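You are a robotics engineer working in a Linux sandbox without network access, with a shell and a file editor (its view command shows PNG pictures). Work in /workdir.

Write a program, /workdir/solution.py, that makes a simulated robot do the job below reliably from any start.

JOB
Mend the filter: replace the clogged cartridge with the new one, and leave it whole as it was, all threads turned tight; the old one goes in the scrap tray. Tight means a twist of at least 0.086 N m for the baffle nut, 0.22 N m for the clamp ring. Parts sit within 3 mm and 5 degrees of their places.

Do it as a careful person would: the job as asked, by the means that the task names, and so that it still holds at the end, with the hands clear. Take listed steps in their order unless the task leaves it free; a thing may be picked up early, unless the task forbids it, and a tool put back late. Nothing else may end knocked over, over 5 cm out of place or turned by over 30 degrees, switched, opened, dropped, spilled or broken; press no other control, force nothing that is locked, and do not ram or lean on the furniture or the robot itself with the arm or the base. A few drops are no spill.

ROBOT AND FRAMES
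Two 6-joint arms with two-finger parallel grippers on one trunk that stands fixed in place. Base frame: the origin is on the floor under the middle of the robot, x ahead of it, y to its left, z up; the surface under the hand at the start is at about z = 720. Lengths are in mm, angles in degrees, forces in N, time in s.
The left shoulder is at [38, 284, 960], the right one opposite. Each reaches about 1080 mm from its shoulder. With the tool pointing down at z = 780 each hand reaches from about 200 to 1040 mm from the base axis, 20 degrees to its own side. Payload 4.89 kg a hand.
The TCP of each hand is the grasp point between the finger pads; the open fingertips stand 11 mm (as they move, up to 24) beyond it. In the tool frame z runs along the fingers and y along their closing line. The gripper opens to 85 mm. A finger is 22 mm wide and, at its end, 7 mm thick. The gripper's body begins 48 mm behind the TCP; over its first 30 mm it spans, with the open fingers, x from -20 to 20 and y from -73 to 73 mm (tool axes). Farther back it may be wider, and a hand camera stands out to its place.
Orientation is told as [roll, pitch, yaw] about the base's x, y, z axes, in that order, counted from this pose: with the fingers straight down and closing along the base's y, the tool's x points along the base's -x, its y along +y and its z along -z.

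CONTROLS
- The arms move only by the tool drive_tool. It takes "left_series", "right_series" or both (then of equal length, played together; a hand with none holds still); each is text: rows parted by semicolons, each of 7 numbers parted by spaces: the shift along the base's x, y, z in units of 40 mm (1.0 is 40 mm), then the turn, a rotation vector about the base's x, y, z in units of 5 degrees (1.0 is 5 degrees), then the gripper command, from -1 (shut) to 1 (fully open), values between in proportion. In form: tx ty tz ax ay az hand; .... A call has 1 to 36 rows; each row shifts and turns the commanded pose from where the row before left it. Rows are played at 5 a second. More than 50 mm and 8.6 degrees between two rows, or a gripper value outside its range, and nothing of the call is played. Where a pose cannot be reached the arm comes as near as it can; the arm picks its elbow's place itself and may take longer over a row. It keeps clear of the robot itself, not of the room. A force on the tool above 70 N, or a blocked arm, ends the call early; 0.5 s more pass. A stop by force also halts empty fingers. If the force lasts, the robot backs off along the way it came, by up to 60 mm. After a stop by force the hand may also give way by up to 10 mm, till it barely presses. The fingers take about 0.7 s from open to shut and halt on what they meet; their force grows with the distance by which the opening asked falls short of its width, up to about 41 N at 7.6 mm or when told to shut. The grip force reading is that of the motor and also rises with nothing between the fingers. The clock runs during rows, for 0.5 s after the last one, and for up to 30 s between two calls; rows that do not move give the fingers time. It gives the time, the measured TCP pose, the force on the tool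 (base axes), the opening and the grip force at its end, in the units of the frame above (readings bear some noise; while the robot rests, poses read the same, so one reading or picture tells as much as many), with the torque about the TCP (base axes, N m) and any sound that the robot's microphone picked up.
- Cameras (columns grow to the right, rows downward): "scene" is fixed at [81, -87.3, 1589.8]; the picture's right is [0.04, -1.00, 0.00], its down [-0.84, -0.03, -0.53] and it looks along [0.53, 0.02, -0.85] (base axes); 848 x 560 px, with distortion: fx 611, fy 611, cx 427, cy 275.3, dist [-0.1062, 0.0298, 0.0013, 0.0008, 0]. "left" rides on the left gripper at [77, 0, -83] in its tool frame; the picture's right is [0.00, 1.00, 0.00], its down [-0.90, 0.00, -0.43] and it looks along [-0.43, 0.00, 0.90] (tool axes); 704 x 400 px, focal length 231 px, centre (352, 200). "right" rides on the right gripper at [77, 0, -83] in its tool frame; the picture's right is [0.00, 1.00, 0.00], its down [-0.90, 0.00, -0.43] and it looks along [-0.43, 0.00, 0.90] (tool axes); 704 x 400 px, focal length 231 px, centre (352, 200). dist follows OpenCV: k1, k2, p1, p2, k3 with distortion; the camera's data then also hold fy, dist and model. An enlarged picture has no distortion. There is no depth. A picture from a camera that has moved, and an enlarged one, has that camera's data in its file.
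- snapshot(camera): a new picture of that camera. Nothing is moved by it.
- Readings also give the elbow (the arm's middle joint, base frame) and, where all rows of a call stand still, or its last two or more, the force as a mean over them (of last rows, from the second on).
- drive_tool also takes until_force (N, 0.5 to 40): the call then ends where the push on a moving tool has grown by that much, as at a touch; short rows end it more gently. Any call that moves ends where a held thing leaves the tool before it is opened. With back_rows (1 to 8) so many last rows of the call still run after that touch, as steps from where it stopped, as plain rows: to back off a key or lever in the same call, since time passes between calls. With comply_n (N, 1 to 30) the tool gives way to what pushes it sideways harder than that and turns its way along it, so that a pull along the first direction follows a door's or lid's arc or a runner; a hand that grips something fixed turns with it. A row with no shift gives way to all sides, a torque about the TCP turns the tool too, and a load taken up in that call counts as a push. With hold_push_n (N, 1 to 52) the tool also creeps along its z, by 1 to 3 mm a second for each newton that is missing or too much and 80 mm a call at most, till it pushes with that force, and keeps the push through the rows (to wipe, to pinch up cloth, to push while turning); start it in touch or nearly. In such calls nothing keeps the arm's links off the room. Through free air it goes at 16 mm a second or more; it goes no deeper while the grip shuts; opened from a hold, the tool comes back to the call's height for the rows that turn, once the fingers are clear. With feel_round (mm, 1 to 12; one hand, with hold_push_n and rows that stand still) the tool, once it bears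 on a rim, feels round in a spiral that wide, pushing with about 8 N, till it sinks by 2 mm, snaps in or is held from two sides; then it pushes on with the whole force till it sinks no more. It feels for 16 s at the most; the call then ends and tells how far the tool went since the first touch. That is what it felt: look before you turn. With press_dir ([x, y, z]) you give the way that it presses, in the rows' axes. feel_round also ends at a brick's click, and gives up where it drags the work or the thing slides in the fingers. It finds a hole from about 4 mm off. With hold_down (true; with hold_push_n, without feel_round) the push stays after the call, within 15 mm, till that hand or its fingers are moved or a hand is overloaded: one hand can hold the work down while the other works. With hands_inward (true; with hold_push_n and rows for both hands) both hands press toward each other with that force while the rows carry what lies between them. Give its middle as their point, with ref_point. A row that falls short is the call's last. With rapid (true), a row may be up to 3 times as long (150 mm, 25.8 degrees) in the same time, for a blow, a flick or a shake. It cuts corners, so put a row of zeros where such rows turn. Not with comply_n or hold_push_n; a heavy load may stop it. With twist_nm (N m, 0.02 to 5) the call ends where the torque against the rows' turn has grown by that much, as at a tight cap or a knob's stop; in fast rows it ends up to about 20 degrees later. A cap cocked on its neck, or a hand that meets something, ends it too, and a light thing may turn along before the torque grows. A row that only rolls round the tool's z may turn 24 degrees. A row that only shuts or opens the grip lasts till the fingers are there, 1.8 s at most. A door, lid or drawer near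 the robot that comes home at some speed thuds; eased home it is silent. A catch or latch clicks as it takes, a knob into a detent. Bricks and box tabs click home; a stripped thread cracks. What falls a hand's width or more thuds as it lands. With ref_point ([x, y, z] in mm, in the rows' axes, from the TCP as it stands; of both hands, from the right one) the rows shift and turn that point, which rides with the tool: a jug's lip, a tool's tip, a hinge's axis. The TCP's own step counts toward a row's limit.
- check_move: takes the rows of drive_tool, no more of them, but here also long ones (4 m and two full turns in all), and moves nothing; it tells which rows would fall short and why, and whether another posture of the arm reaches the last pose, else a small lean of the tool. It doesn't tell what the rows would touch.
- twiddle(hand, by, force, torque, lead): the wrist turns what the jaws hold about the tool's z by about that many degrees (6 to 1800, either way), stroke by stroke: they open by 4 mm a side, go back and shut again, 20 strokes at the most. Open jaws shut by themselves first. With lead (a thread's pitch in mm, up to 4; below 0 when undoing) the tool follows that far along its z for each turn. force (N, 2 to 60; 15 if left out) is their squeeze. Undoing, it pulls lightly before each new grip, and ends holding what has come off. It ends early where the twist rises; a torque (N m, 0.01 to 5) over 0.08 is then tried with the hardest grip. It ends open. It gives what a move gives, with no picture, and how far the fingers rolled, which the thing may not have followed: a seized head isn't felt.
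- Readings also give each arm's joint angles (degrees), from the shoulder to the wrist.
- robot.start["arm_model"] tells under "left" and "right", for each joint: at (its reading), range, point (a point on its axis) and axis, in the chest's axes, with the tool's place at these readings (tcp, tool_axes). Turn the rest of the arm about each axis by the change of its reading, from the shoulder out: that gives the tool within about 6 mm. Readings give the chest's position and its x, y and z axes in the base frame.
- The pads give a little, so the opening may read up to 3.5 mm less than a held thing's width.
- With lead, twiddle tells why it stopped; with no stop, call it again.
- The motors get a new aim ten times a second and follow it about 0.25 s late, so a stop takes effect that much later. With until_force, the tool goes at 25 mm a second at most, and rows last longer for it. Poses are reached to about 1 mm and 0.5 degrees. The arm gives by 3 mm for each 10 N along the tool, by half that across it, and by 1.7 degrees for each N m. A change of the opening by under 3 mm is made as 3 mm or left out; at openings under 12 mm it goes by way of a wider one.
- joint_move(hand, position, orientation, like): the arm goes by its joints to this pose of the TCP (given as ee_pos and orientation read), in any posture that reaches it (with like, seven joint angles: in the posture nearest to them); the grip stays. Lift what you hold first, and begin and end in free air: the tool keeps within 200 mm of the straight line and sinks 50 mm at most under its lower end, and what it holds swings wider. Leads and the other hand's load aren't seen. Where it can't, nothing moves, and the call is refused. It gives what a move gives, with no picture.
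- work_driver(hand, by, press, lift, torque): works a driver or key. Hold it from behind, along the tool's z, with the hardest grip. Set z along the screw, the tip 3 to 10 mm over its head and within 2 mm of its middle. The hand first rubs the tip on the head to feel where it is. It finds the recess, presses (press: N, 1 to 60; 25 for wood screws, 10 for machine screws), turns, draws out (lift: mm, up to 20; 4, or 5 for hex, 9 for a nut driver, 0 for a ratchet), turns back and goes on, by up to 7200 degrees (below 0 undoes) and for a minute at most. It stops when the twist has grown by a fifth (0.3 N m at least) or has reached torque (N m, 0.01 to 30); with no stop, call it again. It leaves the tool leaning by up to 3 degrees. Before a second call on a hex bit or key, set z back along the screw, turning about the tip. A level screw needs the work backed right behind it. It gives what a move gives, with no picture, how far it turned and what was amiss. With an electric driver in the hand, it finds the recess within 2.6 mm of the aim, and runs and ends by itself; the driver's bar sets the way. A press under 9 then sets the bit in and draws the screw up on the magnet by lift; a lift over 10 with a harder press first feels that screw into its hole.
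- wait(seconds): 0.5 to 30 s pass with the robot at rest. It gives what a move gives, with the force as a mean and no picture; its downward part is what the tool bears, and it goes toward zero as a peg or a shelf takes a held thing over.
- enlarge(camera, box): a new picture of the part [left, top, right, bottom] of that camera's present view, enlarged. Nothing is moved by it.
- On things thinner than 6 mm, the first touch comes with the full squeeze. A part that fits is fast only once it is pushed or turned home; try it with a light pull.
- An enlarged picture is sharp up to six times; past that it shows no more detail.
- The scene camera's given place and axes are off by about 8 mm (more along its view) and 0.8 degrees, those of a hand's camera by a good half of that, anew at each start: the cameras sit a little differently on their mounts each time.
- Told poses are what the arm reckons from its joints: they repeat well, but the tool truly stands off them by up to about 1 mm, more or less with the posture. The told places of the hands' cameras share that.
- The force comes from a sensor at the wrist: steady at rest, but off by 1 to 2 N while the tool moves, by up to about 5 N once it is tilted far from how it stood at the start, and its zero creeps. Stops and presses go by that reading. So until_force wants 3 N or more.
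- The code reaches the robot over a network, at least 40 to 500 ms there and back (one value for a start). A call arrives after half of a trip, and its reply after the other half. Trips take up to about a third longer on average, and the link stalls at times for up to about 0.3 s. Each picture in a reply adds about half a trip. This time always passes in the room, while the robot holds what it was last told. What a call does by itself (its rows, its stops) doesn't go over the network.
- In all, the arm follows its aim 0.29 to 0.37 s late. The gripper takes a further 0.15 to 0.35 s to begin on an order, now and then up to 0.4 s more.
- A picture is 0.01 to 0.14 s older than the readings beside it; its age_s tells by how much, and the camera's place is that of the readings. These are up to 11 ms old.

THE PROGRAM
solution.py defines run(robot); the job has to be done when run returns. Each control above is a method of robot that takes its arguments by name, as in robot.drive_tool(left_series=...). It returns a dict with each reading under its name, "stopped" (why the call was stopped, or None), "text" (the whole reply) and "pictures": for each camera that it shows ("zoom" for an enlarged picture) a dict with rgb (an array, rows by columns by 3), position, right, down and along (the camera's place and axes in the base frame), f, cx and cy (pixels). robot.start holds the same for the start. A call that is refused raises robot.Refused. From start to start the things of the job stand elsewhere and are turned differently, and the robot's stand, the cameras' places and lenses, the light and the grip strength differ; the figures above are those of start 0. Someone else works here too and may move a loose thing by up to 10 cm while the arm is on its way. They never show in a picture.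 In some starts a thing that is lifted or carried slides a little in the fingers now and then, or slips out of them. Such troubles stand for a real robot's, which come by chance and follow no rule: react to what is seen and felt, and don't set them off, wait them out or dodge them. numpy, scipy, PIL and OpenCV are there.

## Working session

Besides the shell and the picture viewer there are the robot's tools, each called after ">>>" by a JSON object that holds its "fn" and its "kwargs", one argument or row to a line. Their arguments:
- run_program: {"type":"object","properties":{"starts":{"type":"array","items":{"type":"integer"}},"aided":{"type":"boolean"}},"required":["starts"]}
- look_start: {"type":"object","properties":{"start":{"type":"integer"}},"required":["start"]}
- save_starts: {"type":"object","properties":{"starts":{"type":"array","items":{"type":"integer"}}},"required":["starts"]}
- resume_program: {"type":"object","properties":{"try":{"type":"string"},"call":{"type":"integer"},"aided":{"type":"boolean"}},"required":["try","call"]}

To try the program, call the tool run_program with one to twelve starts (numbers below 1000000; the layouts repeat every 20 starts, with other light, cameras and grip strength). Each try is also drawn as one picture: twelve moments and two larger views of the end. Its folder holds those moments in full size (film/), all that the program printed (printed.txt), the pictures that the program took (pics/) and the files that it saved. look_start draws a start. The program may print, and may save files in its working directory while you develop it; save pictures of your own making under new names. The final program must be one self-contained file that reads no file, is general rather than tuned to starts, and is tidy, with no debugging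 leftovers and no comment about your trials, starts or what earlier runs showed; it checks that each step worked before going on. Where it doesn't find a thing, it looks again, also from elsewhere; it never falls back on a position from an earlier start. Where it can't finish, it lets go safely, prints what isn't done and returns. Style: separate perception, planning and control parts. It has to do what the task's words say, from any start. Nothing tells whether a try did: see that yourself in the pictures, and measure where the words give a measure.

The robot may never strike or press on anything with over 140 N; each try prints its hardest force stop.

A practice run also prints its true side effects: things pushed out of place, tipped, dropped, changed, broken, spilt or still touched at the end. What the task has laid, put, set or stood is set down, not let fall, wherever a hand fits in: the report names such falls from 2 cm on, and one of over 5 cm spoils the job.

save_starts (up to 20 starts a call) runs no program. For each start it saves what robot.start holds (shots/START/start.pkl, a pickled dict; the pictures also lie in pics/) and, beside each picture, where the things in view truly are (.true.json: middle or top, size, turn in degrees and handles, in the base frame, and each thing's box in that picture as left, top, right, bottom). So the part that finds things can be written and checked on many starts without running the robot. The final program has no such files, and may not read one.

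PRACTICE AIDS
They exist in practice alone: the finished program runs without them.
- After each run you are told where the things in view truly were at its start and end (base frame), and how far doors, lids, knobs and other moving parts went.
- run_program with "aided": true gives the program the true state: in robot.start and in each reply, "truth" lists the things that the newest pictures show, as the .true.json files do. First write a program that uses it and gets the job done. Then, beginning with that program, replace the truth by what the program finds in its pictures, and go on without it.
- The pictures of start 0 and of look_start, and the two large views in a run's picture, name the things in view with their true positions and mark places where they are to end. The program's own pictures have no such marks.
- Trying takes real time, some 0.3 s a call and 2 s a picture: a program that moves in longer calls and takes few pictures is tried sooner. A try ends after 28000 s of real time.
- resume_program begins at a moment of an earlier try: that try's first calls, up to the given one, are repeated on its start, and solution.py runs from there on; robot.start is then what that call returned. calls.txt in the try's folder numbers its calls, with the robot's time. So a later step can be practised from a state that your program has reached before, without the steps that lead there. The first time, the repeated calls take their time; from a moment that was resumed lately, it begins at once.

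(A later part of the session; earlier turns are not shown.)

```bash
cd /workdir && cat src/d_plan.py src/e_arm.py
```

```text
# =============================================================================
# Planning
# =============================================================================

TABLE_HEIGHT = 720.0
SHOULDERS = {"left": np.array([38.0, 284.0, 960.0]), "right": np.array([38.0, -284.0, 960.0])}
FULL_OPENING = 85.0
FINGER_WIDTH = 22.0


class Goal(Enum):
    ASIDE = "standing on the table"
    TRAY = "in the scrap tray"
    SEAT = "in its place in the filter"


def fingertip_reach(opening):
    return np.interp(opening, [0, 24, 59, 85], [24, 23.3, 19, 11])


def fingertip_drop(opening, pitch):
    """How far the fingers' lowest corner lies under the TCP."""
    angle = np.radians(abs(pitch))
    return fingertip_reach(opening) * np.cos(angle) + FINGER_WIDTH / 2 * np.sin(angle)


def hand_spheres(opening):
    """Rows of (x, y, z, radius) in the tool frame that fill fingers, body and camera."""
    tip, half = fingertip_reach(opening), opening / 2
    fingers = [(x, half + 4, z, 4) for x in (-7, 0, 7) for z in (tip - 4, tip - 14, tip - 26)]
    links = [(0, half + 11, -22, 13), (0, half + 17, -42, 16), (0, 48, -66, 21), (0, 20, -68, 21)]
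    camera = [(82, 20, -92, 20), (50, 12, -100, 20), (-43, 12, -95, 20)]
    wrist = [(0, 0, -115, 42), (0, 0, -165, 45), (0, 0, -240, 65)]
    one_side = np.array(fingers + links + camera, float)
    return np.vstack([one_side, one_side * [1, -1, 1, 1], wrist])


@dataclass
class Grasp:
    """A part as it sits in the fingers, in the tool frame."""

    part: Part
    foot: np.ndarray
    axis: np.ndarray

    @classmethod
    def of(cls, part, place, pose):
        axes = tool_axes(pose)
        return cls(part, (place.foot - pose[:3]) @ axes, place.axis @ axes)

    def place(self, pose):
        axes = tool_axes(pose)
        return Place(pose[:3] + axes @ self.foot, axes @ self.axis)

    @property
    def lean(self):
        """The tool's pitch at which the part is upright."""
        return np.degrees(np.arctan2(self.axis[0], -self.axis[2]))

    @property
    def resting_pitch(self):
        """The tool's pitch that stands the part up or, where none does, lays it level."""
        return self.lean if abs(self.lean) < 62 else self.lean - np.copysign(93, self.lean)

    def spheres(self):
        """Rows like those of the hand; the ring hangs round the guard and below it."""
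        radius, low = self.part.radius, 0.0
        if self.part is GUARD:
            radius, low = RING.radius, RING.seat - GUARD.seat
        across = unit(np.cross(self.axis, [0, 1, 0]))
        spokes = [heading(yaw)[0] * across + heading(yaw) * [0, 1, 0] for yaw in range(0, 360, 30)]
        return np.array([[*(self.foot + z * self.axis + r * spoke), 1.0] for spoke in spokes
                         for z in (low, self.part.height) for r in (radius / 3, radius)])

    def pose_on(self, spot, yaw, pitch):
        """The tool's pose that rests the part on the spot."""
        pose = tool_pose(np.zeros(3), yaw, pitch)
        place = self.place(pose)
        middle = place.at(self.part.height / 2)
        return shifted(pose, spot - [middle[0], middle[1], lowest_point(self.part, place)])


def lowest_point(part, place):
    slope = np.sin(np.radians(place.tilt))
    return min(place.at(z)[2] - radius * slope for radius, z in part.profile)


class Bench:
    """What is known of the table: the filter's axis, bare ground, tray and parts."""

    RADIUS, STEP = 340.0, 2.5

    def __init__(self, axis):
        self.axis = axis
        self.grid = square_grid(axis, self.RADIUS, self.STEP)
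        self.bare = level_distance(self.grid, axis) > 60
        self.tray = None
        self.places = {part: self.seat(part) for part in (OLD, NUT, BOWL, GUARD)}

    def seat(self, part):
        return Place(self.axis + part.seat * UP, UP)

    def on_filter(self, place):
        return level_distance(place.foot, self.axis) < 15

    def set_ground(self, bare):
        """Take the bare table as seen, and count in what the loose things stand on."""
        under_cartridge = level_distance(self.grid, self.places[NEW].foot) < 28
        self.bare = ~ndimage.binary_opening(
            ~(bare | under_cartridge | (self.tray.inside(self.grid) > -14)), iterations=2)

    def fulfils(self, part, goal):
        place = self.places[part]
        middle = place.at(part.height / 2)
        if goal is Goal.TRAY:
            depth = lowest_point(part, place) - self.axis[2]
            return self.tray.inside(middle) > 12 and depth < Tray.FLOOR + 6
        if goal is Goal.SEAT:
            return np.linalg.norm(place.foot - self.seat(part).foot) < 2.8 and place.tilt < 4
        return level_distance(middle, self.axis) > 70 and place.tilt < 15

    # ---- obstacles ----

    def obstacles(self, without=None):
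        """The tops of upright columns that stand for all that the hand should not meet.
        Things that are not known are taken to be the taller the wider they are."""
        from_axis = level_distance(self.grid, self.axis)
        unknown = 30 + 1.5 * self.STEP * ndimage.distance_transform_edt(~self.bare)
        heights = np.select([from_axis < 8, from_axis < 38, from_axis < 58, from_axis < 82],
                            [STEM.seat + STEM.height, BOWL.seat, 26, 8], np.minimum(unknown, 270))
        columns = [(self.grid + heights[..., None] * UP)[::2, ::2][~self.bare[::2, ::2]]]
        if self.tray:
            columns.append(self.grid[np.abs(self.tray.inside(self.grid) - 2) < 2] + Tray.RIM * UP)
        for part, place in self.places.items():
            if part is not without:
                drums = part.drums + ([(RING.radius, 0, 16)] if part is GUARD else [])
                slope = np.sin(np.radians(place.tilt))
                columns += [disc_points(place.at(z) + radius * slope * UP, radius + 1, 3.0)
                            for radius, bottom, top in drums for z in (bottom, (bottom + top) / 2, top)]
        return np.vstack(columns)

    def _gaps(self, pose, spheres, columns):
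        """Level distances from the spheres to the columns near them, and heights over them."""
        centres = pose[:3] + spheres[:, :3] @ tool_axes(pose).T
        near = columns[level_distance(columns, centres.mean(axis=0)) < 240]
        return level_distance(centres, near[:, None]), centres[:, 2] - near[:, None, 2]

    def _crowding(self, poses, spheres, columns):
        """A cost that grows as the hand comes within 8 mm of something at the poses."""
        clearance = 8.0
        for pose in poses:
            level, over = self._gaps(pose, spheres, columns)
            clearance = np.min(np.hypot(level, np.maximum(over, 0)) - spheres[:, 3], initial=clearance)
        return 2 * (8 - clearance) + 20 * max(1.5 - clearance, 0)

    def route(self, start, end, spheres, carried=None):
        """Waypoints up, across and down, no higher than it takes to clear everything."""
        columns, margin = self.obstacles(without=carried), 16.0
        height = max(start[2], end[2])
        count = int(level_distance(start, end) / 12 + np.abs(end - start)[3:].max() / 8)
        for pose in np.linspace(start, end, count + 2)[1:-1]:
            level, over = self._gaps(pose, spheres, columns)
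            short = (spheres[:, 3] + margin - over)[level < spheres[:, 3] + margin]
            height = max(height, pose[2] + np.max(short, initial=0))
        return [at_height(start, height), at_height(end, height), end]

    # ---- where parts may be, and where they may go ----

    def ground_under(self, points):
        """The points set down on the table or on the tray's floor."""
        floor = Tray.FLOOR * (self.tray.inside(points) > 0) if self.tray else 0.0
        return points + (self.axis[2] + floor - points[..., 2])[..., None] * UP

    def resting_places(self, part, centre, radius):
        """Sets of guesses at how a loose part may have come to rest near a point."""
        open_ground = (ndimage.binary_dilation(self.bare, iterations=1)
                       | (level_distance(self.grid, self.axis) < 82))
        spots = self.ground_under(self.grid[open_ground & (level_distance(self.grid, centre) < radius)])
        guesses = [Place(spots, UP), lying_guesses(part, spots[::2])]
        if part is NUT:
            guesses.append(Place(spots + part.height * UP, -UP))
        if level_distance(centre, self.axis) < radius:
            feet = disc_points(self.seat(part).foot, 7, 2.0)[:, None] + np.arange(-34, 76, 2)[:, None] * UP
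            guesses.append(Place(feet[feet[..., 2] > self.axis[2] + RING.seat], UP))
        return guesses

    def parking_spots(self, part):
        """Free spots near the filter and away from edges and other things, the best first."""
        spots = self.grid[::4, ::4].reshape(-1, 3)
        room = self.STEP * ndimage.distance_transform_edt(self.bare)[::4, ::4].ravel()
        room = np.minimum(room, 10 - self.tray.inside(spots))
        apart = np.min([level_distance(spots, place.at(other.height / 2))
                        for other, place in self.places.items() if other is not part], axis=0)
        merit = np.minimum(room, 75) + np.minimum(apart, 105) - 0.4 * level_distance(spots, self.axis)
        free = (room > RING.radius + 8) & (apart > 70)
        return spots[free][np.argsort(-merit[free])]

    # ---- poses of the hand, each list with the best first ----

    def grasp_poses(self, part, place):
        """Pairs of a pose that grips the part and the opening to come in with."""
        options = []
        if place.tilt < 35:
            opening = max(part.width + 16, 2 * part.radius + 8)
            for yaw, pitch in product(range(-120, 121, 15), (0, -20, -35)):
                pose = backed_off(tool_pose(place.at(part.hold - 12), yaw, pitch), 12)
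                options.append((abs(yaw) / 15 + 2 * abs(pitch), pose))
        else:
            opening = 2 * part.radius + 14
            yaws = range(-180, 180, 30) if place.tilt > 145 else azimuth(place.axis) + np.array([0, 180])
            for yaw, pitch in product(yaws, (-45, -35, 0, 35, 45, 52)):
                pose = backed_off(tool_pose(place.at(part.waist), wrapped(yaw), pitch), 12)
                lowest = self.ground_under(pose[:3])[2] + 2 + fingertip_drop(part.width, pitch)
                pose = at_height(pose, max(pose[2], lowest))
                lean = Grasp.of(part, facing_hand(part, place, pose), pose).lean
                useful = abs(pitch) > 40 if place.tilt > 145 else -51 < lean < 58
                options.append(((abs(pitch + lean) if useful else 400 + 5 * abs(pitch)) / 8, pose))
        spheres, columns = hand_spheres(opening), self.obstacles(without=part)
        options.sort(key=lambda option: option[0] + self._crowding(
            [option[1], backed_off(option[1], 30)], spheres, columns))
        return [(pose, opening) for _, pose in options]

    def release_poses(self, grasp, goal, best_yaw=0.0):
        """Poses that bring the held part to its goal."""
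        part, slants = grasp.part, [0]
        if goal is Goal.SEAT:
            spots = [self.seat(part).foot]
        elif goal is Goal.TRAY:
            middle, along = self.tray.middle + Tray.FLOOR * UP, heading(self.tray.yaw)
            spots, slants = [middle, middle - 20 * along, middle + 20 * along], [0, -15, -30]
        else:
            spots = self.parking_spots(part)[:24:6]
        options = []
        for (rank, spot), slant, turn in product(enumerate(spots), slants, range(-150, 151, 30)):
            pitch = grasp.resting_pitch + slant
            pose = grasp.pose_on(spot, best_yaw + turn, pitch)
            pose = at_height(pose, max(pose[2], spot[2] + fingertip_drop(part.width, pitch)))
            options.append((3 * rank + 2 * abs(slant) + abs(turn) / 10, pose))
        spheres, columns = hand_spheres(part.width + 16), self.obstacles(without=part)
        if goal is Goal.SEAT:
            columns = columns[level_distance(columns, self.axis) > 35]
        options.sort(key=lambda option: option[0] + self._crowding([option[1]], spheres, columns))
        return [pose for _, pose in options]

    def headroom(self, part, goal):
        """How far over its goal a part has to be held to be clear of what it goes onto."""
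        if goal is not Goal.SEAT:
            return Tray.RIM + 14
        below = [STEM] + [other for other in (NUT, BOWL) if other.radius < part.radius]
        top = BOWL.seat + BOWL.height if part is GUARD else max(p.seat + p.height for p in below)
        return top + 16 - (RING if part is GUARD else part).seat

    def thread_pose(self, thread, yaw, rise=0.0):
        """The grasp on a threaded part that stands `rise` over its seat. A slanted hand
        stays a little short of the axis, to keep its palm off the guard."""
        point = self.seat(thread.part).at(thread.part.hold + rise)
        return tool_pose(point + thread.pitch / 11 * heading(yaw), yaw, thread.pitch)

    def stroke_middles(self, thread, side):
        """Yaws about which the hand can sweep; the wrist's own middle faces from the shoulder."""
        easy = azimuth(self.axis - SHOULDERS[side]) if thread.sweep > 180 else 0.0
        columns = self.obstacles()
        columns = columns[level_distance(columns, self.axis) > 60]
        spheres = hand_spheres(thread.part.width + 14)

        def cost(middle):
            yaws = middle + np.linspace(-0.5, 0.5, 9) * thread.sweep
            poses = [self.thread_pose(thread, yaw) for yaw in yaws]
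            return abs(middle - easy) + self._crowding(poses, spheres, columns)

        return sorted(easy + np.arange(-45, 46, 15), key=cost)

    def helix(self, pose, end_yaw, lead):
        """Waypoints that screw the tool about the filter's axis from the pose to a yaw."""
        angle = end_yaw - pose[5]
        return [tool_pose(self.axis + lead * turn / 360 * UP
                          + Rotation.from_euler("z", turn, degrees=True).apply(pose[:3] - self.axis),
                          pose[5] + turn, pose[4], pose[3])
                for turn in np.linspace(0, angle, int(abs(angle) / 24) + 2)[1:]]


def facing_hand(part, place, pose):
    """The place, told so that the top of a reversible part is its end toward the hand."""
    if part.reversible and place.axis @ tool_axes(pose)[:, 2] > 0:
        return Place(place.at(part.height), -place.axis, place.score)
    return place


def viewpoints(point, height, side, yaw=0.0):
    """Poses that look down at a point, drawn ever nearer to the shoulder."""
    inward = heading(azimuth(SHOULDERS[side] - point))
    return [at_height(tool_pose(point + pull * inward, yaw), height) for pull in (0, 45, 90, 140, 200)]


def handiest_side(points):
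    return min(SHOULDERS, key=lambda side: level_distance(np.array(points), SHOULDERS[side]).max())


# =============================================================================
# Control: one arm and its camera
# =============================================================================

class Arm:
    """Drives one arm to absolute poses and keeps its latest readings."""

    ROWS_PER_SECOND = 5
    ROWS_PER_CALL = 36
    PLAIN_TURN_SPEED = 42.0

    def __init__(self, robot, side):
        self.robot, self.side = robot, side
        self.aim = np.zeros(6)
        self._read(robot.start)
        self.aim = self.pose.copy()
        self.asked_opening = FULL_OPENING
        self.grasp = None

    def _read(self, reply):
        def reading(name):
            return np.array(reply[f"{self.side}_{name}"], float)

        self.pose = np.concatenate([reading("ee_pos"), reading("orientation")])
        self.pose[5] = self.aim[5] + wrapped(self.pose[5] - self.aim[5])
        self.force, self.torque = reading("force"), reading("wrist_torque")
        self.opening = float(reading("opening"))

    def _series(self, poses):
        hand = np.clip(2 * self.asked_opening / FULL_OPENING - 1, -1, 1)
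        rows = []
        for before, after in zip([self.aim, *poses], poses):
            turn = Rotation.from_matrix(tool_axes(after) @ tool_axes(before).T)
            row = [*(after - before)[:3] / 40, *turn.as_rotvec(degrees=True) / 5, hand]
            rows.append(" ".join(f"{value:.5f}" for value in row))
        return {f"{self.side}_series": "; ".join(rows)}

    def _steps(self, targets, speed, turn_speed):
        poses, last = [], self.aim
        for target in targets:
            seconds = max(np.linalg.norm((target - last)[:3]) / speed,
                          np.linalg.norm((target - last)[3:]) / turn_speed)
            count = max(1, int(np.ceil(seconds * self.ROWS_PER_SECOND - 1e-6)))
            poses.extend(np.linspace(last, target, count + 1)[1:])
            last = target
        return poses

    def _play(self, poses, bound, **stops):
        """Play one row for each pose; return whether a stop that was asked for ended it."""
        try:
            reply = self.robot.drive_tool(**self._series(poses), **stops)
        except self.robot.Refused as refusal:
            raise Mishap(f"a move was refused: {refusal}") from None
        self.aim = (self.aim + poses[-1]) / 2
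        self._read(reply)
        if reply["stopped"] or "out of reach" in reply["text"]:
            self.aim = self.pose.copy()
            if not any(words in reply["text"] for words in ("as was asked", "amount asked")):
                raise Mishap(reply["stopped"] or "a pose is out of reach")
            return True
        self.aim = poses[-1].copy()
        if not bound:
            error = self.pose - self.aim
            self.aim += error * (0.5 if np.abs(error).max() < 1.5 else 1.0)
        return False

    def reaches(self, *targets):
        poses = self._steps(targets, speed=2000, turn_speed=250)
        try:
            return "would fall short" not in self.robot.check_move(**self._series(poses))["text"]
        except self.robot.Refused:
            return False

    def move(self, *targets, speed=180.0, turn_speed=40.0, bound=False, **stops):
        """Go through the targets. Return True if a force or twist that was asked for
        ended the move; any other stop is a Mishap. `bound` tells that the hand bears
        on something, so that its lag behind the aim is no drift to be corrected."""
        poses = self._steps(targets, speed, turn_speed)
        if turn_speed > self.PLAIN_TURN_SPEED:
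            stops["rapid"] = True
        return any(self._play(poses[first:first + self.ROWS_PER_CALL], bound, **stops)
                   for first in range(0, len(poses), self.ROWS_PER_CALL))

    def feel(self, target, speed=25.0, force=5.0, bound=False):
        """Go slowly toward the target; return True if the hand met something first."""
        return self.move(target, speed=speed, bound=bound, until_force=force)

    def travel(self, bench, target):
        """Go to the target over everything on the bench."""
        spheres, carried = hand_spheres(max(self.opening, self.asked_opening)), None
        if self.grasp:
            spheres, carried = np.vstack([spheres, self.grasp.spheres()]), self.grasp.part
        self.move(*bench.route(self.aim, target, spheres, carried), speed=120 if carried else 200)

    def settle(self, target):
        """Take out what error is left from the target, in free air."""
        for _ in range(3):
            if np.abs(self.pose - target).max() > 0.55:
                self.move(target)

    def rest(self, seconds=0.6):
        self._play([self.aim] * int(np.ceil(seconds * self.ROWS_PER_SECOND)), bound=True)

    def set_fingers(self, opening):
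        self.asked_opening = min(opening, FULL_OPENING)
        self._play([self.aim], bound=True)

    def first_reachable(self, options, path=lambda pose: [pose]):
        for option in options:
            if self.reaches(*path(option)):
                return option
        raise Mishap(f"the {self.side} arm does not reach there")

    def park(self):
        """Go up and out to its own side, out of the other arm's way."""
        spot = SHOULDERS[self.side] * [1, 2, 1] + [390, 0, 220]
        self.move(at_height(self.aim, max(self.aim[2], TABLE_HEIGHT + 320)), tool_pose(spot))


class Eye:
    """The camera on an arm's hand."""

    def __init__(self, arm):
        self.arm = arm
        picture = arm.robot.start["pictures"][arm.side]
        camera, axes = Camera.told(picture), tool_axes(arm.pose)
        self.in_tool = replace(camera, eye=(camera.eye - arm.pose[:3]) @ axes, axes=camera.axes @ axes)
        self.size = np.array(np.shape(picture["rgb"])[1::-1])
        self.white = white_of(picture)
        self.error = np.zeros(9)

    def _take(self, middle, zoom):
        half = self.size / 2 / np.clip(zoom, 1.2, 6.0)
        middle = np.clip(middle, half, self.size - half)
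        box = [int(round(value)) for value in (*(middle - half), *(middle + half))]
        picture = self.arm.robot.enlarge(camera=self.arm.side, box=box)["pictures"]["zoom"]
        return View(picture, Camera.told(picture).corrected(self.error), self.white)

    def look_round(self):
        """The widest view that the fingers leave free."""
        return self._take(self.size * [0.5, 0.0], 1.6)

    def look_at(self, point, radius):
        """A view that is filled by a ball of the radius about the point."""
        pose, axes = self.arm.pose, tool_axes(self.arm.pose)
        camera = replace(self.in_tool, eye=pose[:3] + axes @ self.in_tool.eye,
                         axes=self.in_tool.axes @ axes.T).corrected(self.error)
        return self._take(camera.project(point), self.size[1] / (2 * radius * camera.pixels_per_mm(point)))

    def look_at_part(self, part, place, slack=12.0):
        return self.look_at(place.at(0.55 * part.height), np.hypot(part.radius, part.height / 2) + slack)
```

```bash
cd /workdir && cat src/f_scout.py
```

```text
# =============================================================================
# Control: looking for things
# =============================================================================

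OVERVIEW_HEIGHT = 370.0


def guard_leads(eyes):
    """Spots on the table over which the guard seems to stand: first as the start
    pictures show it, then as the hands see it from other places."""
    spots = disc_points(np.array([600.0, 0.0, TABLE_HEIGHT]), 600, 4.0)

    def leads(views):
        found = [place for view in views for place in find(
            [view], GUARD, Place(spots + GUARD.seat * UP, UP), STANDING, least=0.35, tries=4)]
        kept = []
        for place in best_first(found):
            if all(level_distance(place.foot, other) > 40 for other in kept):
                kept.append(place.at(-GUARD.seat))
        return kept

    pictures = eyes["left"].arm.robot.start["pictures"].values()
    yield from leads([View(picture, Camera.told(picture), white_of(picture)) for picture in pictures])
    for x, y in product((480, 650), (0, -280, 280)):
        spot = np.array([x, y, TABLE_HEIGHT])
        eye = call_in(eyes, handiest_side([spot]))
        hover_high(eye.arm, spot)
        yield from leads([eye.look_round()])


def call_in(eyes, side):
    """Park the other arm and return this side's camera."""
    for other, eye in eyes.items():
        if other != side:
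            eye.arm.park()
    return eyes[side]


def hover_high(arm, spot, height=OVERVIEW_HEIGHT):
    pose = arm.first_reachable(viewpoints(spot, spot[2] + height, arm.side))
    arm.move(at_height(arm.aim, max(arm.aim[2], spot[2] + 300)), pose)


def calibrate(eye, spot):
    """Look at the guard from round about, which tells both how the camera sits on the
    hand and where the filter is. Return the point on the table under its axis."""
    arm, easy = eye.arm, azimuth(spot - SHOULDERS[eye.arm.side])
    hover_high(arm, spot, 300)
    cameras, poses, tops = [], [], []
    guard = Place(spot + GUARD.seat * UP, UP)
    for distance, yaw, pitch, roll, aside in (
            (180, 0, 0, 0, 0), (60, easy - 110, 0, 0, 0), (50, easy, 0, 0, 0),
            (55, easy + 110, 0, 0, 0), (80, 0, 0, 0, 65), (55, 0, 0, -28, 0),
            (55, 0, 0, 28, 0), (80, 0, 0, 0, -65), (60, 0, -28, 0, 0)):
        top = guard.at(GUARD.height) + [0, aside, 0]
        pose = backed_off(tool_pose(top, yaw, pitch, roll), distance)
        if not arm.reaches(pose):
            continue
        arm.move(pose, turn_speed=60)
        arm.rest(0.2)
        view = eye.look_at_part(GUARD, guard, slack=20)
        found = find([view], GUARD, Place(disc_points(guard.foot, 30, 1.5), UP), UPRIGHT, least=0.6)
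        if found:
            guard = Place(found[0].foot, UP)
            cameras.append(view.camera)
            poses.append(arm.pose)
            tops.append(found[0].at(GUARD.height))
    if len(tops) < 6:
        raise Mishap("the filter was seen from too few sides")
    error, top, misfit = solve_mount(cameras, poses, tops)
    if misfit > 0.8:
        raise Mishap("the views of the filter do not agree")
    eye.error = error
    return top - (GUARD.seat + GUARD.height) * UP


def find_filter(eyes):
    """Find the filter, choose the arm for the job and return that arm's scout."""
    for lead in guard_leads(eyes):
        try:
            eye = call_in(eyes, handiest_side([lead]))
            hover_high(eye.arm, lead - [40, 0, 0])
            view = eye.look_round()
            feet = disc_points(lead + GUARD.seat * UP, 70, 2.5)
            guards = find([view], GUARD, Place(feet, UP), STANDING, least=0.6)
            if not guards:
                continue
            spot = guards[0].at(-GUARD.seat)
            tray = find_tray(view, spot, Bench.RADIUS)
            spares = find([view], NEW, Place(disc_points(spot, Bench.RADIUS, 2.5), UP), STANDING)
            needed = [spot] + [place.foot for place in spares[:1]] + ([tray.middle] if tray else [])
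            eye = call_in(eyes, handiest_side(needed))
            return Scout(eye, Bench(calibrate(eye, spot)))
        except Mishap as mishap:
            print(f"Looking for the filter again: {mishap}")
    raise Failure("the filter was not found")


class Scout:
    """Moves a calibrated hand camera about and keeps the bench up to date."""

    def __init__(self, eye, bench):
        self.eye, self.arm, self.bench = eye, eye.arm, bench

    def _hover(self, point, height, yaw=0.0):
        poses = viewpoints(point, self.bench.axis[2] + height, self.arm.side, yaw)
        self.arm.travel(self.bench, self.arm.first_reachable(poses))

    def _overviews(self):
        """Wide views of the table, first round the filter and then farther out."""
        for shift in ((-130, 0), (60, 0), (-60, -170), (-60, 170), (-260, 0), (120, -150), (120, 150)):
            self._hover(self.bench.axis + [*shift, 0], OVERVIEW_HEIGHT)
            yield self.eye.look_round()

    def survey(self):
        """Map the bare table, and find the tray and the new cartridge."""
        bench, bare = self.bench, False
        spots = bench.grid[level_distance(bench.grid, bench.axis) > 40]
        for count, view in enumerate(self._overviews(), start=1):
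            bare = bare | bare_table(view, bench.grid)
            bench.tray = find_tray(view, bench.axis, bench.RADIUS) or bench.tray
            for place in find([view], NEW, Place(spots, UP), STANDING, least=0.6)[:1]:
                bench.places[NEW] = place
            if count >= 2 and bench.tray and NEW in bench.places:
                bench.set_ground(bare)
                return
        raise Failure(f"the {NEW.name if bench.tray else 'scrap tray'} was not found")

    def locate_tray(self):
        bench = self.bench
        self._hover(bench.tray.middle + [50, 0, 0], 220)
        for view in chain([self.eye.look_round()], self._overviews()):
            tray = find_tray(view, bench.tray.middle, bench.RADIUS)
            if tray:
                bench.tray = tray
                return
        raise Failure("the scrap tray was not found")

    def glance(self, part, least=0.6):
        """From where the hand is: the part upright near its last place, or None."""
        bench, last = self.bench, self.bench.places[part]
        view = self.eye.look_at_part(part, last, slack=20)
        if bench.on_filter(last):
            feet, spread = bench.seat(part).foot + np.arange(-2, 14)[:, None] * UP, ON_AXIS
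        else:
            feet, spread = bench.ground_under(disc_points(last.foot, 50, 1.5)), STANDING
        return next(iter(find([view], part, Place(feet, UP), spread, least=least)), None)

    def locate(self, part):
        """Find the part where it was left or else wherever it has got to."""
        last, place = self.bench.places[part], None
        if last.tilt < 5:
            self._hover(last.foot, last.at(part.height)[2] - self.bench.axis[2] + 65)
            place = self.glance(part)
        place = place or self._inspect(part, last) or self._search(part)
        self.bench.places[part] = facing_hand(part, place, tool_pose(place.foot))
        return self.bench.places[part]

    def _find_loose(self, views, part, centre, radius, least):
        return best_first(place for guesses in self.bench.resting_places(part, centre, radius)
                          for place in find(views, part, guesses, FREE, least=least))

    def _inspect(self, part, lead):
        """The part in any attitude near the lead, as seen from two sides, or None."""
        middle, views = lead.at(part.height / 2), []
        for yaw in (-50, 50):
            self._hover(middle, middle[2] - self.bench.axis[2] + 135, yaw)
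            views.append(self.eye.look_at_part(part, lead, slack=45))
        return next(iter(self._find_loose(views, part, middle, 45, least=0.58)), None)

    def _search(self, part):
        del self.bench.places[part]
        for view in self._overviews():
            tried = []
            for lead in self._find_loose([view], part, self.bench.axis, Bench.RADIUS, least=0.5):
                middle = lead.at(part.height / 2)
                if len(tried) < 2 and all(level_distance(middle, other) > 35 for other in tried):
                    tried.append(middle)
                    place = self._inspect(part, lead)
                    if place:
                        return place
        raise Failure(f"the {part.name} was not found")

    def check_grasp(self):
        """See how the held part sits in the fingers now."""
        arm, part = self.arm, self.arm.grasp.part
        expected, axes = arm.grasp.place(arm.pose), tool_axes(arm.pose)
        middles = expected.at(part.height / 2) + disc_points(np.zeros(3), 15, 1.2) @ axes.T[[0, 2, 1]]
        swings = Rotation.from_rotvec(np.outer(range(-18, 19, 3), axes[:, 1]), degrees=True)
        directions = swings.apply(expected.axis)
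        guesses = Place(middles[:, None] - directions * part.height / 2, directions)
        found = find([self.eye.look_at_part(part, expected)], part, guesses, IN_FINGERS, axes, least=0.42)
        if not found or arm.opening < part.width - 4:
            raise Mishap(f"the {part.name} is not in the fingers as it should be")
        arm.grasp = Grasp.of(part, found[0], arm.pose)

    def rise_of(self, part, rises):
        """How far over its seat a part of the filter is seen, among the rises, or None."""
        seat = self.bench.seat(part)
        view = self.eye.look_at(seat.at(np.mean(rises) + part.profile[1][1]), part.radius + 16)
        feet = disc_points(seat.foot, 1.5, 1.0)[:, None] + np.outer(rises, UP)
        found = find([view], part, Place(feet, UP), ON_AXIS, least=0.42)
        return found[0].foot[2] - seat.foot[2] if found else None
```

```bash
cd /workdir && cat src/g_job.py; cat dev/hooks.py dev/logwrap.py dev/build.sh
```

```text
# =============================================================================
# Control: the job
# =============================================================================

class Fitter:
    """Carries the parts and turns the threads, checking each step."""

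    ATTEMPTS = 10

    def __init__(self, scout):
        self.scout, self.arm, self.bench = scout, scout.arm, scout.bench

    def _persist(self, attempt, complaint):
        """Repeat an attempt till it reports that its work is done."""
        for _ in range(self.ATTEMPTS):
            try:
                if attempt():
                    return
            except Mishap as mishap:
                print(f"Trying again: {mishap}")
                self.let_go()
        raise Failure(complaint)

    def let_go(self):
        """Leave the hand empty and in free air; what it still carries is set down."""
        arm = self.arm
        with suppress(Mishap):
            arm.rest()
            if arm.grasp and arm.opening > 3:
                pose = arm.first_reachable(self.bench.release_poses(arm.grasp, Goal.ASIDE))
                arm.travel(self.bench, shifted(pose, 60 * UP))
                arm.feel(at_height(pose, self.bench.axis[2]))
        arm.grasp = None
        with suppress(Mishap):
            if arm.asked_opening < arm.opening - 2:
                arm.set_fingers(arm.opening + 14)
            arm.move(backed_off(arm.aim, 55), speed=60)
            arm.set_fingers(FULL_OPENING)

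    # ---- carrying ----

    def bring(self, part, goal):
        """Get the part to its goal from wherever it is, and see that it is there."""
        def attempt():
            if goal is Goal.TRAY:
                self.scout.locate_tray()
            place = self.scout.locate(part)
            if self.bench.fulfils(part, goal):
                return True
            self._pick(part, place)
            straight = abs(self.arm.grasp.lean) < 15
            self._put(goal if straight or goal is Goal.TRAY else Goal.ASIDE)
            return False

        self._persist(attempt, f"the {part.name} is not {goal.value}")

    def _grip(self, part):
        self.arm.set_fingers(0)
        if not part.width - 4 < self.arm.opening < 2 * part.radius + 3:
            raise Mishap(f"the fingers did not close on the {part.name}")

    def _expect_unmoved(self, part, place):
        if place.tilt < 2 and abs(self.arm.pose[4]) < 5:
            seen = self.scout.glance(part, least=0.42)
            if seen is None or level_distance(seen.at(part.height), place.at(part.height)) > 3:
                raise Mishap(f"the {part.name} is no longer where it was")

    def _pick(self, part, place):
        arm, on_filter = self.arm, self.bench.on_filter(place)
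        if part is NUT and on_filter and abs(place.foot[2] - self.bench.seat(NUT).foot[2]) < 8:
            self._unscrew(NUT_THREAD, max(place.foot[2] - self.bench.seat(NUT).foot[2], 0))
            arm.grasp = Grasp(NUT, NUT.hold * UP, -UP)
            return
        standoff = max(part.height - part.hold, 0) + 38
        pose, arm.asked_opening = arm.first_reachable(
            self.bench.grasp_poses(part, place),
            lambda option: [backed_off(option[0], standoff + 20), option[0]])
        arm.travel(self.bench, backed_off(pose, standoff))
        self._expect_unmoved(part, place)
        if arm.feel(pose) and np.linalg.norm((arm.pose - pose)[:3]) > 3:
            raise Mishap(f"the fingers met something on the way to the {part.name}")
        if not on_filter:
            self._expect_unmoved(part, place)
        self._grip(part)
        grasp = Grasp.of(part, facing_hand(part, place, arm.pose), arm.pose)
        if part is GUARD and on_filter:
            self._ease_guard_off()
        elif arm.feel(shifted(arm.aim, 10 * UP), force=12):
            raise Mishap(f"the {part.name} does not come up")
        arm.grasp = grasp

    def _ease_guard_off(self):
        """The bowl tends to cling inside the guard. Work the guard from side to side while
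        the bowl is still held by its seat, till the drain nipple stays behind."""
        arm, gripped = self.arm, self.arm.aim
        low = shifted(gripped, 3 * UP)
        for round_number in range(8):
            arm.move(low, speed=25, bound=True)
            for yaw in 35 * round_number + np.array([0, 90, 180, 270]):
                arm.move(shifted(low, 3 * heading(yaw)), bound=True)
            arm.move(low, bound=True)
            if arm.feel(shifted(gripped, 12 * UP), force=14):
                raise Mishap("the bowl guard does not come up")
            if self.scout.rise_of(NIPPLE, range(7, 15)) is None:
                return
        arm.feel(gripped)
        raise Mishap("the bowl sticks in its guard")

    def _put(self, goal):
        arm, bench, part = self.arm, self.bench, self.arm.grasp.part
        threaded = part is NUT and goal is Goal.SEAT
        best_yaw = bench.stroke_middles(NUT_THREAD, arm.side)[0] + 90 if threaded else 0.0
        headroom = bench.headroom(part, goal) * UP

        def plan():
            return arm.first_reachable(bench.release_poses(arm.grasp, goal, best_yaw),
                                       lambda pose: [shifted(pose, headroom + 15 * UP), pose])

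        arm.travel(bench, shifted(plan(), headroom))
        self.scout.check_grasp()
        pose = plan()
        arm.travel(bench, shifted(pose, headroom))
        arm.settle(shifted(pose, headroom))
        if threaded:
            pose = shifted(pose, NUT_THREAD.travel * UP)
        self._lower(pose)
        bench.places[part] = arm.grasp.place(arm.pose)
        arm.grasp = None
        if threaded:
            self._run_down(NUT_THREAD, NUT_THREAD.travel, holding=True)
            bench.places[part] = bench.seat(part)
        else:
            arm.move(shifted(arm.aim, 0.4 * UP), bound=True)
            arm.set_fingers(arm.opening + 14)
        arm.move(backed_off(arm.aim, max(part.height - part.hold, 0) + 38), speed=70)
        arm.asked_opening = FULL_OPENING

    def _lower(self, pose):
        """Lower the held part till it bears, and make sure that it has come all the way."""
        arm = self.arm
        wanted = arm.grasp.place(pose).foot[2]
        for force in (5, 10):
            met = arm.pose[2] > pose[2] + 5 and arm.feel(shifted(pose, 4 * UP), force=force)
            met = met or arm.feel(shifted(pose, -7 * UP), speed=8, force=force, bound=True)
            if arm.grasp.place(arm.pose).foot[2] > wanted + 2.2:
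                self.scout.check_grasp()
            if met and arm.grasp.place(arm.pose).foot[2] <= wanted + 2.2:
                return
        raise Mishap(f"the {arm.grasp.part.name} did not come to rest where it should")

    # ---- threads ----

    def _stroke_ends(self, thread):
        """The clockwise and the anticlockwise end of the hand's sweep."""
        def path(middle):
            return [self.bench.thread_pose(thread, middle + side * (thread.sweep / 2 + 4))
                    for side in (1, -1)]

        middle = self.arm.first_reachable(self.bench.stroke_middles(thread, self.arm.side), path)
        return middle - thread.sweep / 2, middle + thread.sweep / 2

    def _come_in(self, thread, yaw, rise):
        pose = self.bench.thread_pose(thread, yaw, rise)
        self.arm.asked_opening = thread.part.width + 14
        self.arm.travel(self.bench, backed_off(pose, thread.standoff))
        if self.arm.feel(pose, force=8):
            raise Mishap(f"the fingers met something on the way to the {thread.part.name}")

    def _draw_back(self, thread):
        self.arm.move(backed_off(self.arm.aim, thread.standoff), speed=70)

    def _swing_to(self, thread, yaw, rise):
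        """Take the open fingers round the part to a new hold."""
        pose = self.bench.thread_pose(thread, yaw, rise)
        self.arm.move(*self.bench.helix(pose, self.arm.aim[5], 0)[-2::-1], pose, turn_speed=90)
        self.arm.settle(pose)

    def _unscrew(self, thread, rise):
        """Undo the thread till a light pull lifts the part; it ends in the fingers."""
        arm, (start, end) = self.arm, self._stroke_ends(thread)
        gain = thread.lead * thread.sweep / 360
        self._come_in(thread, start, rise)
        for _ in range(int(1.6 * thread.travel / gain)):
            self._grip(thread.part)
            turn = self.bench.helix(arm.aim, end, thread.lead)
            turned_height = arm.pose[2] + gain
            arm.move(*turn, shifted(turn[-1], 3.5 * UP), turn_speed=1.4 * thread.speed, bound=True)
            if arm.pose[2] > turned_height + 2 and not arm.feel(shifted(arm.aim, 5 * UP), force=8):
                return
            rise = min(rise + gain, thread.travel)
            arm.set_fingers(thread.part.width + 14)
            self._swing_to(thread, start, rise)
        raise Mishap(f"the {thread.part.name} does not come off")

    def _run_down(self, thread, rise, holding=False):
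        """Turn the part clockwise till the twist rises; the fingers end open round it."""
        arm, (end, start) = self.arm, self._stroke_ends(thread)
        if not holding:
            self._come_in(thread, start, rise)
        for _ in range(int(1.6 * thread.travel / (thread.lead * thread.sweep / 360))):
            if not holding:
                self._grip(thread.part)
                arm.feel(self.bench.thread_pose(thread, start, -1), speed=8, force=3.5, bound=True)
            rise = max(rise - thread.lead * (arm.aim[5] - end) / 360, 0)
            down = arm.move(*self.bench.helix(arm.aim, end, thread.lead),
                            turn_speed=thread.speed, bound=True, twist_nm=thread.felt)
            arm.set_fingers(thread.part.width + 14)
            if down:
                return
            holding = False
            self._swing_to(thread, start, rise)
        raise Mishap(f"the thread of the {thread.part.name} does not take")

    def _twist(self):
        """The mean torque on the resting hand about the filter's axis, N m."""
        arm, readings = self.arm, []
        for _ in range(2):
            arm.rest(0.4)
            lever = (arm.pose[:3] - self.bench.axis) / 1000
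            readings.append((arm.torque + np.cross(lever, arm.force))[2])
        return np.mean(readings)

    def _tighten(self, thread):
        """Turn a part that is down in small steps; return whether it took the twist."""
        arm = self.arm
        self._come_in(thread, np.mean(self._stroke_ends(thread)) + 25, 0)
        idle, twist = self._twist(), 0.0
        self._grip(thread.part)
        for _ in range(18):
            arm.move(*self.bench.helix(arm.aim, arm.aim[5] - 3.5, thread.lead), bound=True)
            twist = self._twist() - idle
            if twist >= thread.wanted:
                break
        arm.set_fingers(thread.part.width + 14)
        twist += idle - self._twist()
        self._draw_back(thread)
        print(f"The {thread.part.name} took a twist of {twist:.2f} N m.")
        return twist >= 1.4 * thread.tight

    def _ring_rise(self):
        pose = self.bench.thread_pose(RING_THREAD, np.mean(self._stroke_ends(RING_THREAD)))
        self.arm.travel(self.bench, backed_off(pose, RING_THREAD.standoff))
        rise = self.scout.rise_of(RING, range(-1, 13))
        if rise is None:
            raise Mishap("the clamp ring is not seen on the filter")
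        return rise

    def undo_ring(self):
        """Undo the clamp ring and leave it lying loose round the guard."""
        def attempt():
            self._unscrew(RING_THREAD, 0)
            self.arm.feel(shifted(self.arm.aim, -11 * UP), speed=10, force=4, bound=True)
            self.arm.set_fingers(RING.width + 16)
            self._draw_back(RING_THREAD)
            return self._ring_rise() > RING_THREAD.travel / 2

        self._persist(attempt, "the clamp ring is not undone")

    def fasten_ring(self):
        def attempt():
            if self._ring_rise() > 1.5:
                self._run_down(RING_THREAD, RING_THREAD.travel)
                self._draw_back(RING_THREAD)
                if self._ring_rise() > 1.5:
                    self.undo_ring()
                    return False
            return self._tighten(RING_THREAD)

        self._persist(attempt, "the clamp ring is not tight")

    def fasten_nut(self):
        def attempt():
            self.bring(NUT, Goal.SEAT)
            if self._tighten(NUT_THREAD):
                return True
            self._run_down(NUT_THREAD, 1.0)
            self._draw_back(NUT_THREAD)
            return False

        self._persist(attempt, "the baffle nut is not tight")

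    def stand_clear(self):
        with suppress(Mishap):
            poses = viewpoints(self.bench.axis - [80, 0, 0], self.bench.axis[2] + 300, self.arm.side)
            self.arm.travel(self.bench, self.arm.first_reachable(poses))


STEPS = (
    ("find the tray and the new cartridge", lambda fitter: fitter.scout.survey()),
    ("undo the clamp ring", Fitter.undo_ring),
    ("take off the guard with the ring", lambda fitter: fitter.bring(GUARD, Goal.ASIDE)),
    ("take off the bowl", lambda fitter: fitter.bring(BOWL, Goal.ASIDE)),
    ("take off the baffle nut", lambda fitter: fitter.bring(NUT, Goal.ASIDE)),
    ("put the clogged cartridge in the tray", lambda fitter: fitter.bring(OLD, Goal.TRAY)),
    ("fit the new cartridge", lambda fitter: fitter.bring(NEW, Goal.SEAT)),
    ("fit and tighten the baffle nut", Fitter.fasten_nut),
    ("fit the bowl", lambda fitter: fitter.bring(BOWL, Goal.SEAT)),
    ("fit the guard with the ring", lambda fitter: fitter.bring(GUARD, Goal.SEAT)),
    ("tighten the clamp ring", Fitter.fasten_ring),
)


def run(robot):
    fitter, left_to_do = None, list(STEPS)
    try:
        fitter = Fitter(find_filter({side: Eye(Arm(robot, side)) for side in SHOULDERS}))
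        for _, step in STEPS:
            step(fitter)
            left_to_do.pop(0)
        print("The filter is mended.")
    except Failure as failure:
        print(f"Stopped: {failure}. Not done: {'; '.join(name for name, _ in left_to_do)}.")
        if fitter:
            fitter.let_go()
    if fitter:
        fitter.stand_clear()

# ---- dev hooks ----
import sys as _sys
_find=find
def find(views,part,*a,**k):
    r=_find(views,part,*a,**k)
    print('   find',_sys._getframe(1).f_code.co_name,part.name,[(p.at(part.height/2).round(1).tolist(),round(float(p.tilt),1),round(float(p.score),2),round(float(colour_score(views[0],part,p)),2)) for p in r[:1]],[round(float(p.score),2) for p in r[1:]])
    return r
def _wrap(o,n,show=True):
    f=o[n] if isinstance(o,dict) else getattr(o,n)
    def g(*a,**k):
        d=[getattr(x,'name',None) or getattr(getattr(x,'part',None),'name','') for x in a]
        if not show: print('>',n,*d)
        r=f(*a,**k)
        if show: print('  ',n,*d,'->',a[0].arm.grasp.foot if n=='check_grasp' else r,a[0].arm.grasp.lean if n=='check_grasp' else '')
        return r
    o.__setitem__(n,g) if isinstance(o,dict) else setattr(o,n,g)
for _n in ('solve_mount','find_tray','handiest_side'): _wrap(globals(),_n)
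for _n in ('rise_of','check_grasp'): _wrap(Scout,_n)
_wrap(Fitter,'_twist')
for _n in ('bring','_pick','_put','_unscrew','_run_down','_tighten','let_go'): _wrap(Fitter,_n,False)
for _n in ('_inspect','_search'): _wrap(Scout,_n,False)

# ---- dev logging wrapper ----
import builtins as _b, json as _json, time as _time
np.set_printoptions(suppress=True, precision=2, linewidth=200)
_log = open('log.txt', 'w'); _calls = open('trace.txt', 'w'); _tr = open('truth.jsonl', 'w')
class _Proxy:
    def __init__(s, robot):
        s._r = robot; s.start = robot.start; s.Refused = robot.Refused; s.n = 0; s.t = 0; s.truth = {}; s.npic = 0; s.tag = ''
        s._take(robot.start)
    def _take(s, r):
        for t in r.get('truth', []):
            if 'centre' in t: s.truth[t['name']] = t
    def __getattr__(s, name):
        def call(**kw):
            r = getattr(s._r, name)(**kw); s.n += 1; s.t = r.get('time_s', s.t); s._take(r)
            side = 'left' if 'left_series' in kw or kw.get('hand') == 'left' else 'right'
            opts = {k: (v.count(';') + 1 if k.endswith('series') else v) for k, v in kw.items()}
            extra = [l for l in r['text'].split('\n') if not l.startswith(('left_', 'right_', 'chest', 'time_s', 'left joints', 'right joints'))]
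            rd = [r.get(f'{side}_{k}') for k in ('ee_pos', 'orientation', 'force', 'wrist_torque', 'opening', 'grasp_force')] if 'time_s' in r else ''
            mine = {t['name']: t for t in r.get('truth', []) if 'centre' in t and any(k in t['name'] for k in ('cartr', 'bowl', 'nut', 'clamp ring'))}
            tr = ' | '.join(f"{n.split()[0]} {t['centre']} y{t['yaw']} t{t['tilt']}" for n, t in mine.items()).replace('.0', '')
            _b.print(s.n, s.t, name, opts, rd, extra, tr, file=_calls, flush=True)
            if r.get('pictures'):
                s.npic += 1; _b.print(_json.dumps(dict(pic=s.npic, call=s.n, tag=s.tag, truth=mine)), file=_tr, flush=True)
            return r
        return call
_P = None
def print(*a):
    _b.print(f'[{_P.n} p{_P.npic} {_P.t:.0f}s]', *a, file=_log, flush=True)
_run = run
def run(robot):
    global _P
    _P = _Proxy(robot); t = _time.process_time()
    try: _run(_P)
    finally: print('cpu', round(_time.process_time() - t))
cd /workdir; if [ "$1" = final ]; then cat src/*.py > solution.py; else cat src/*.py dev/hooks.py "$@" dev/logwrap.py > solution.py; fi; python3 -c "
import ast;ast.parse(open('/workdir/solution.py').read())"; wc -l solution.py
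```

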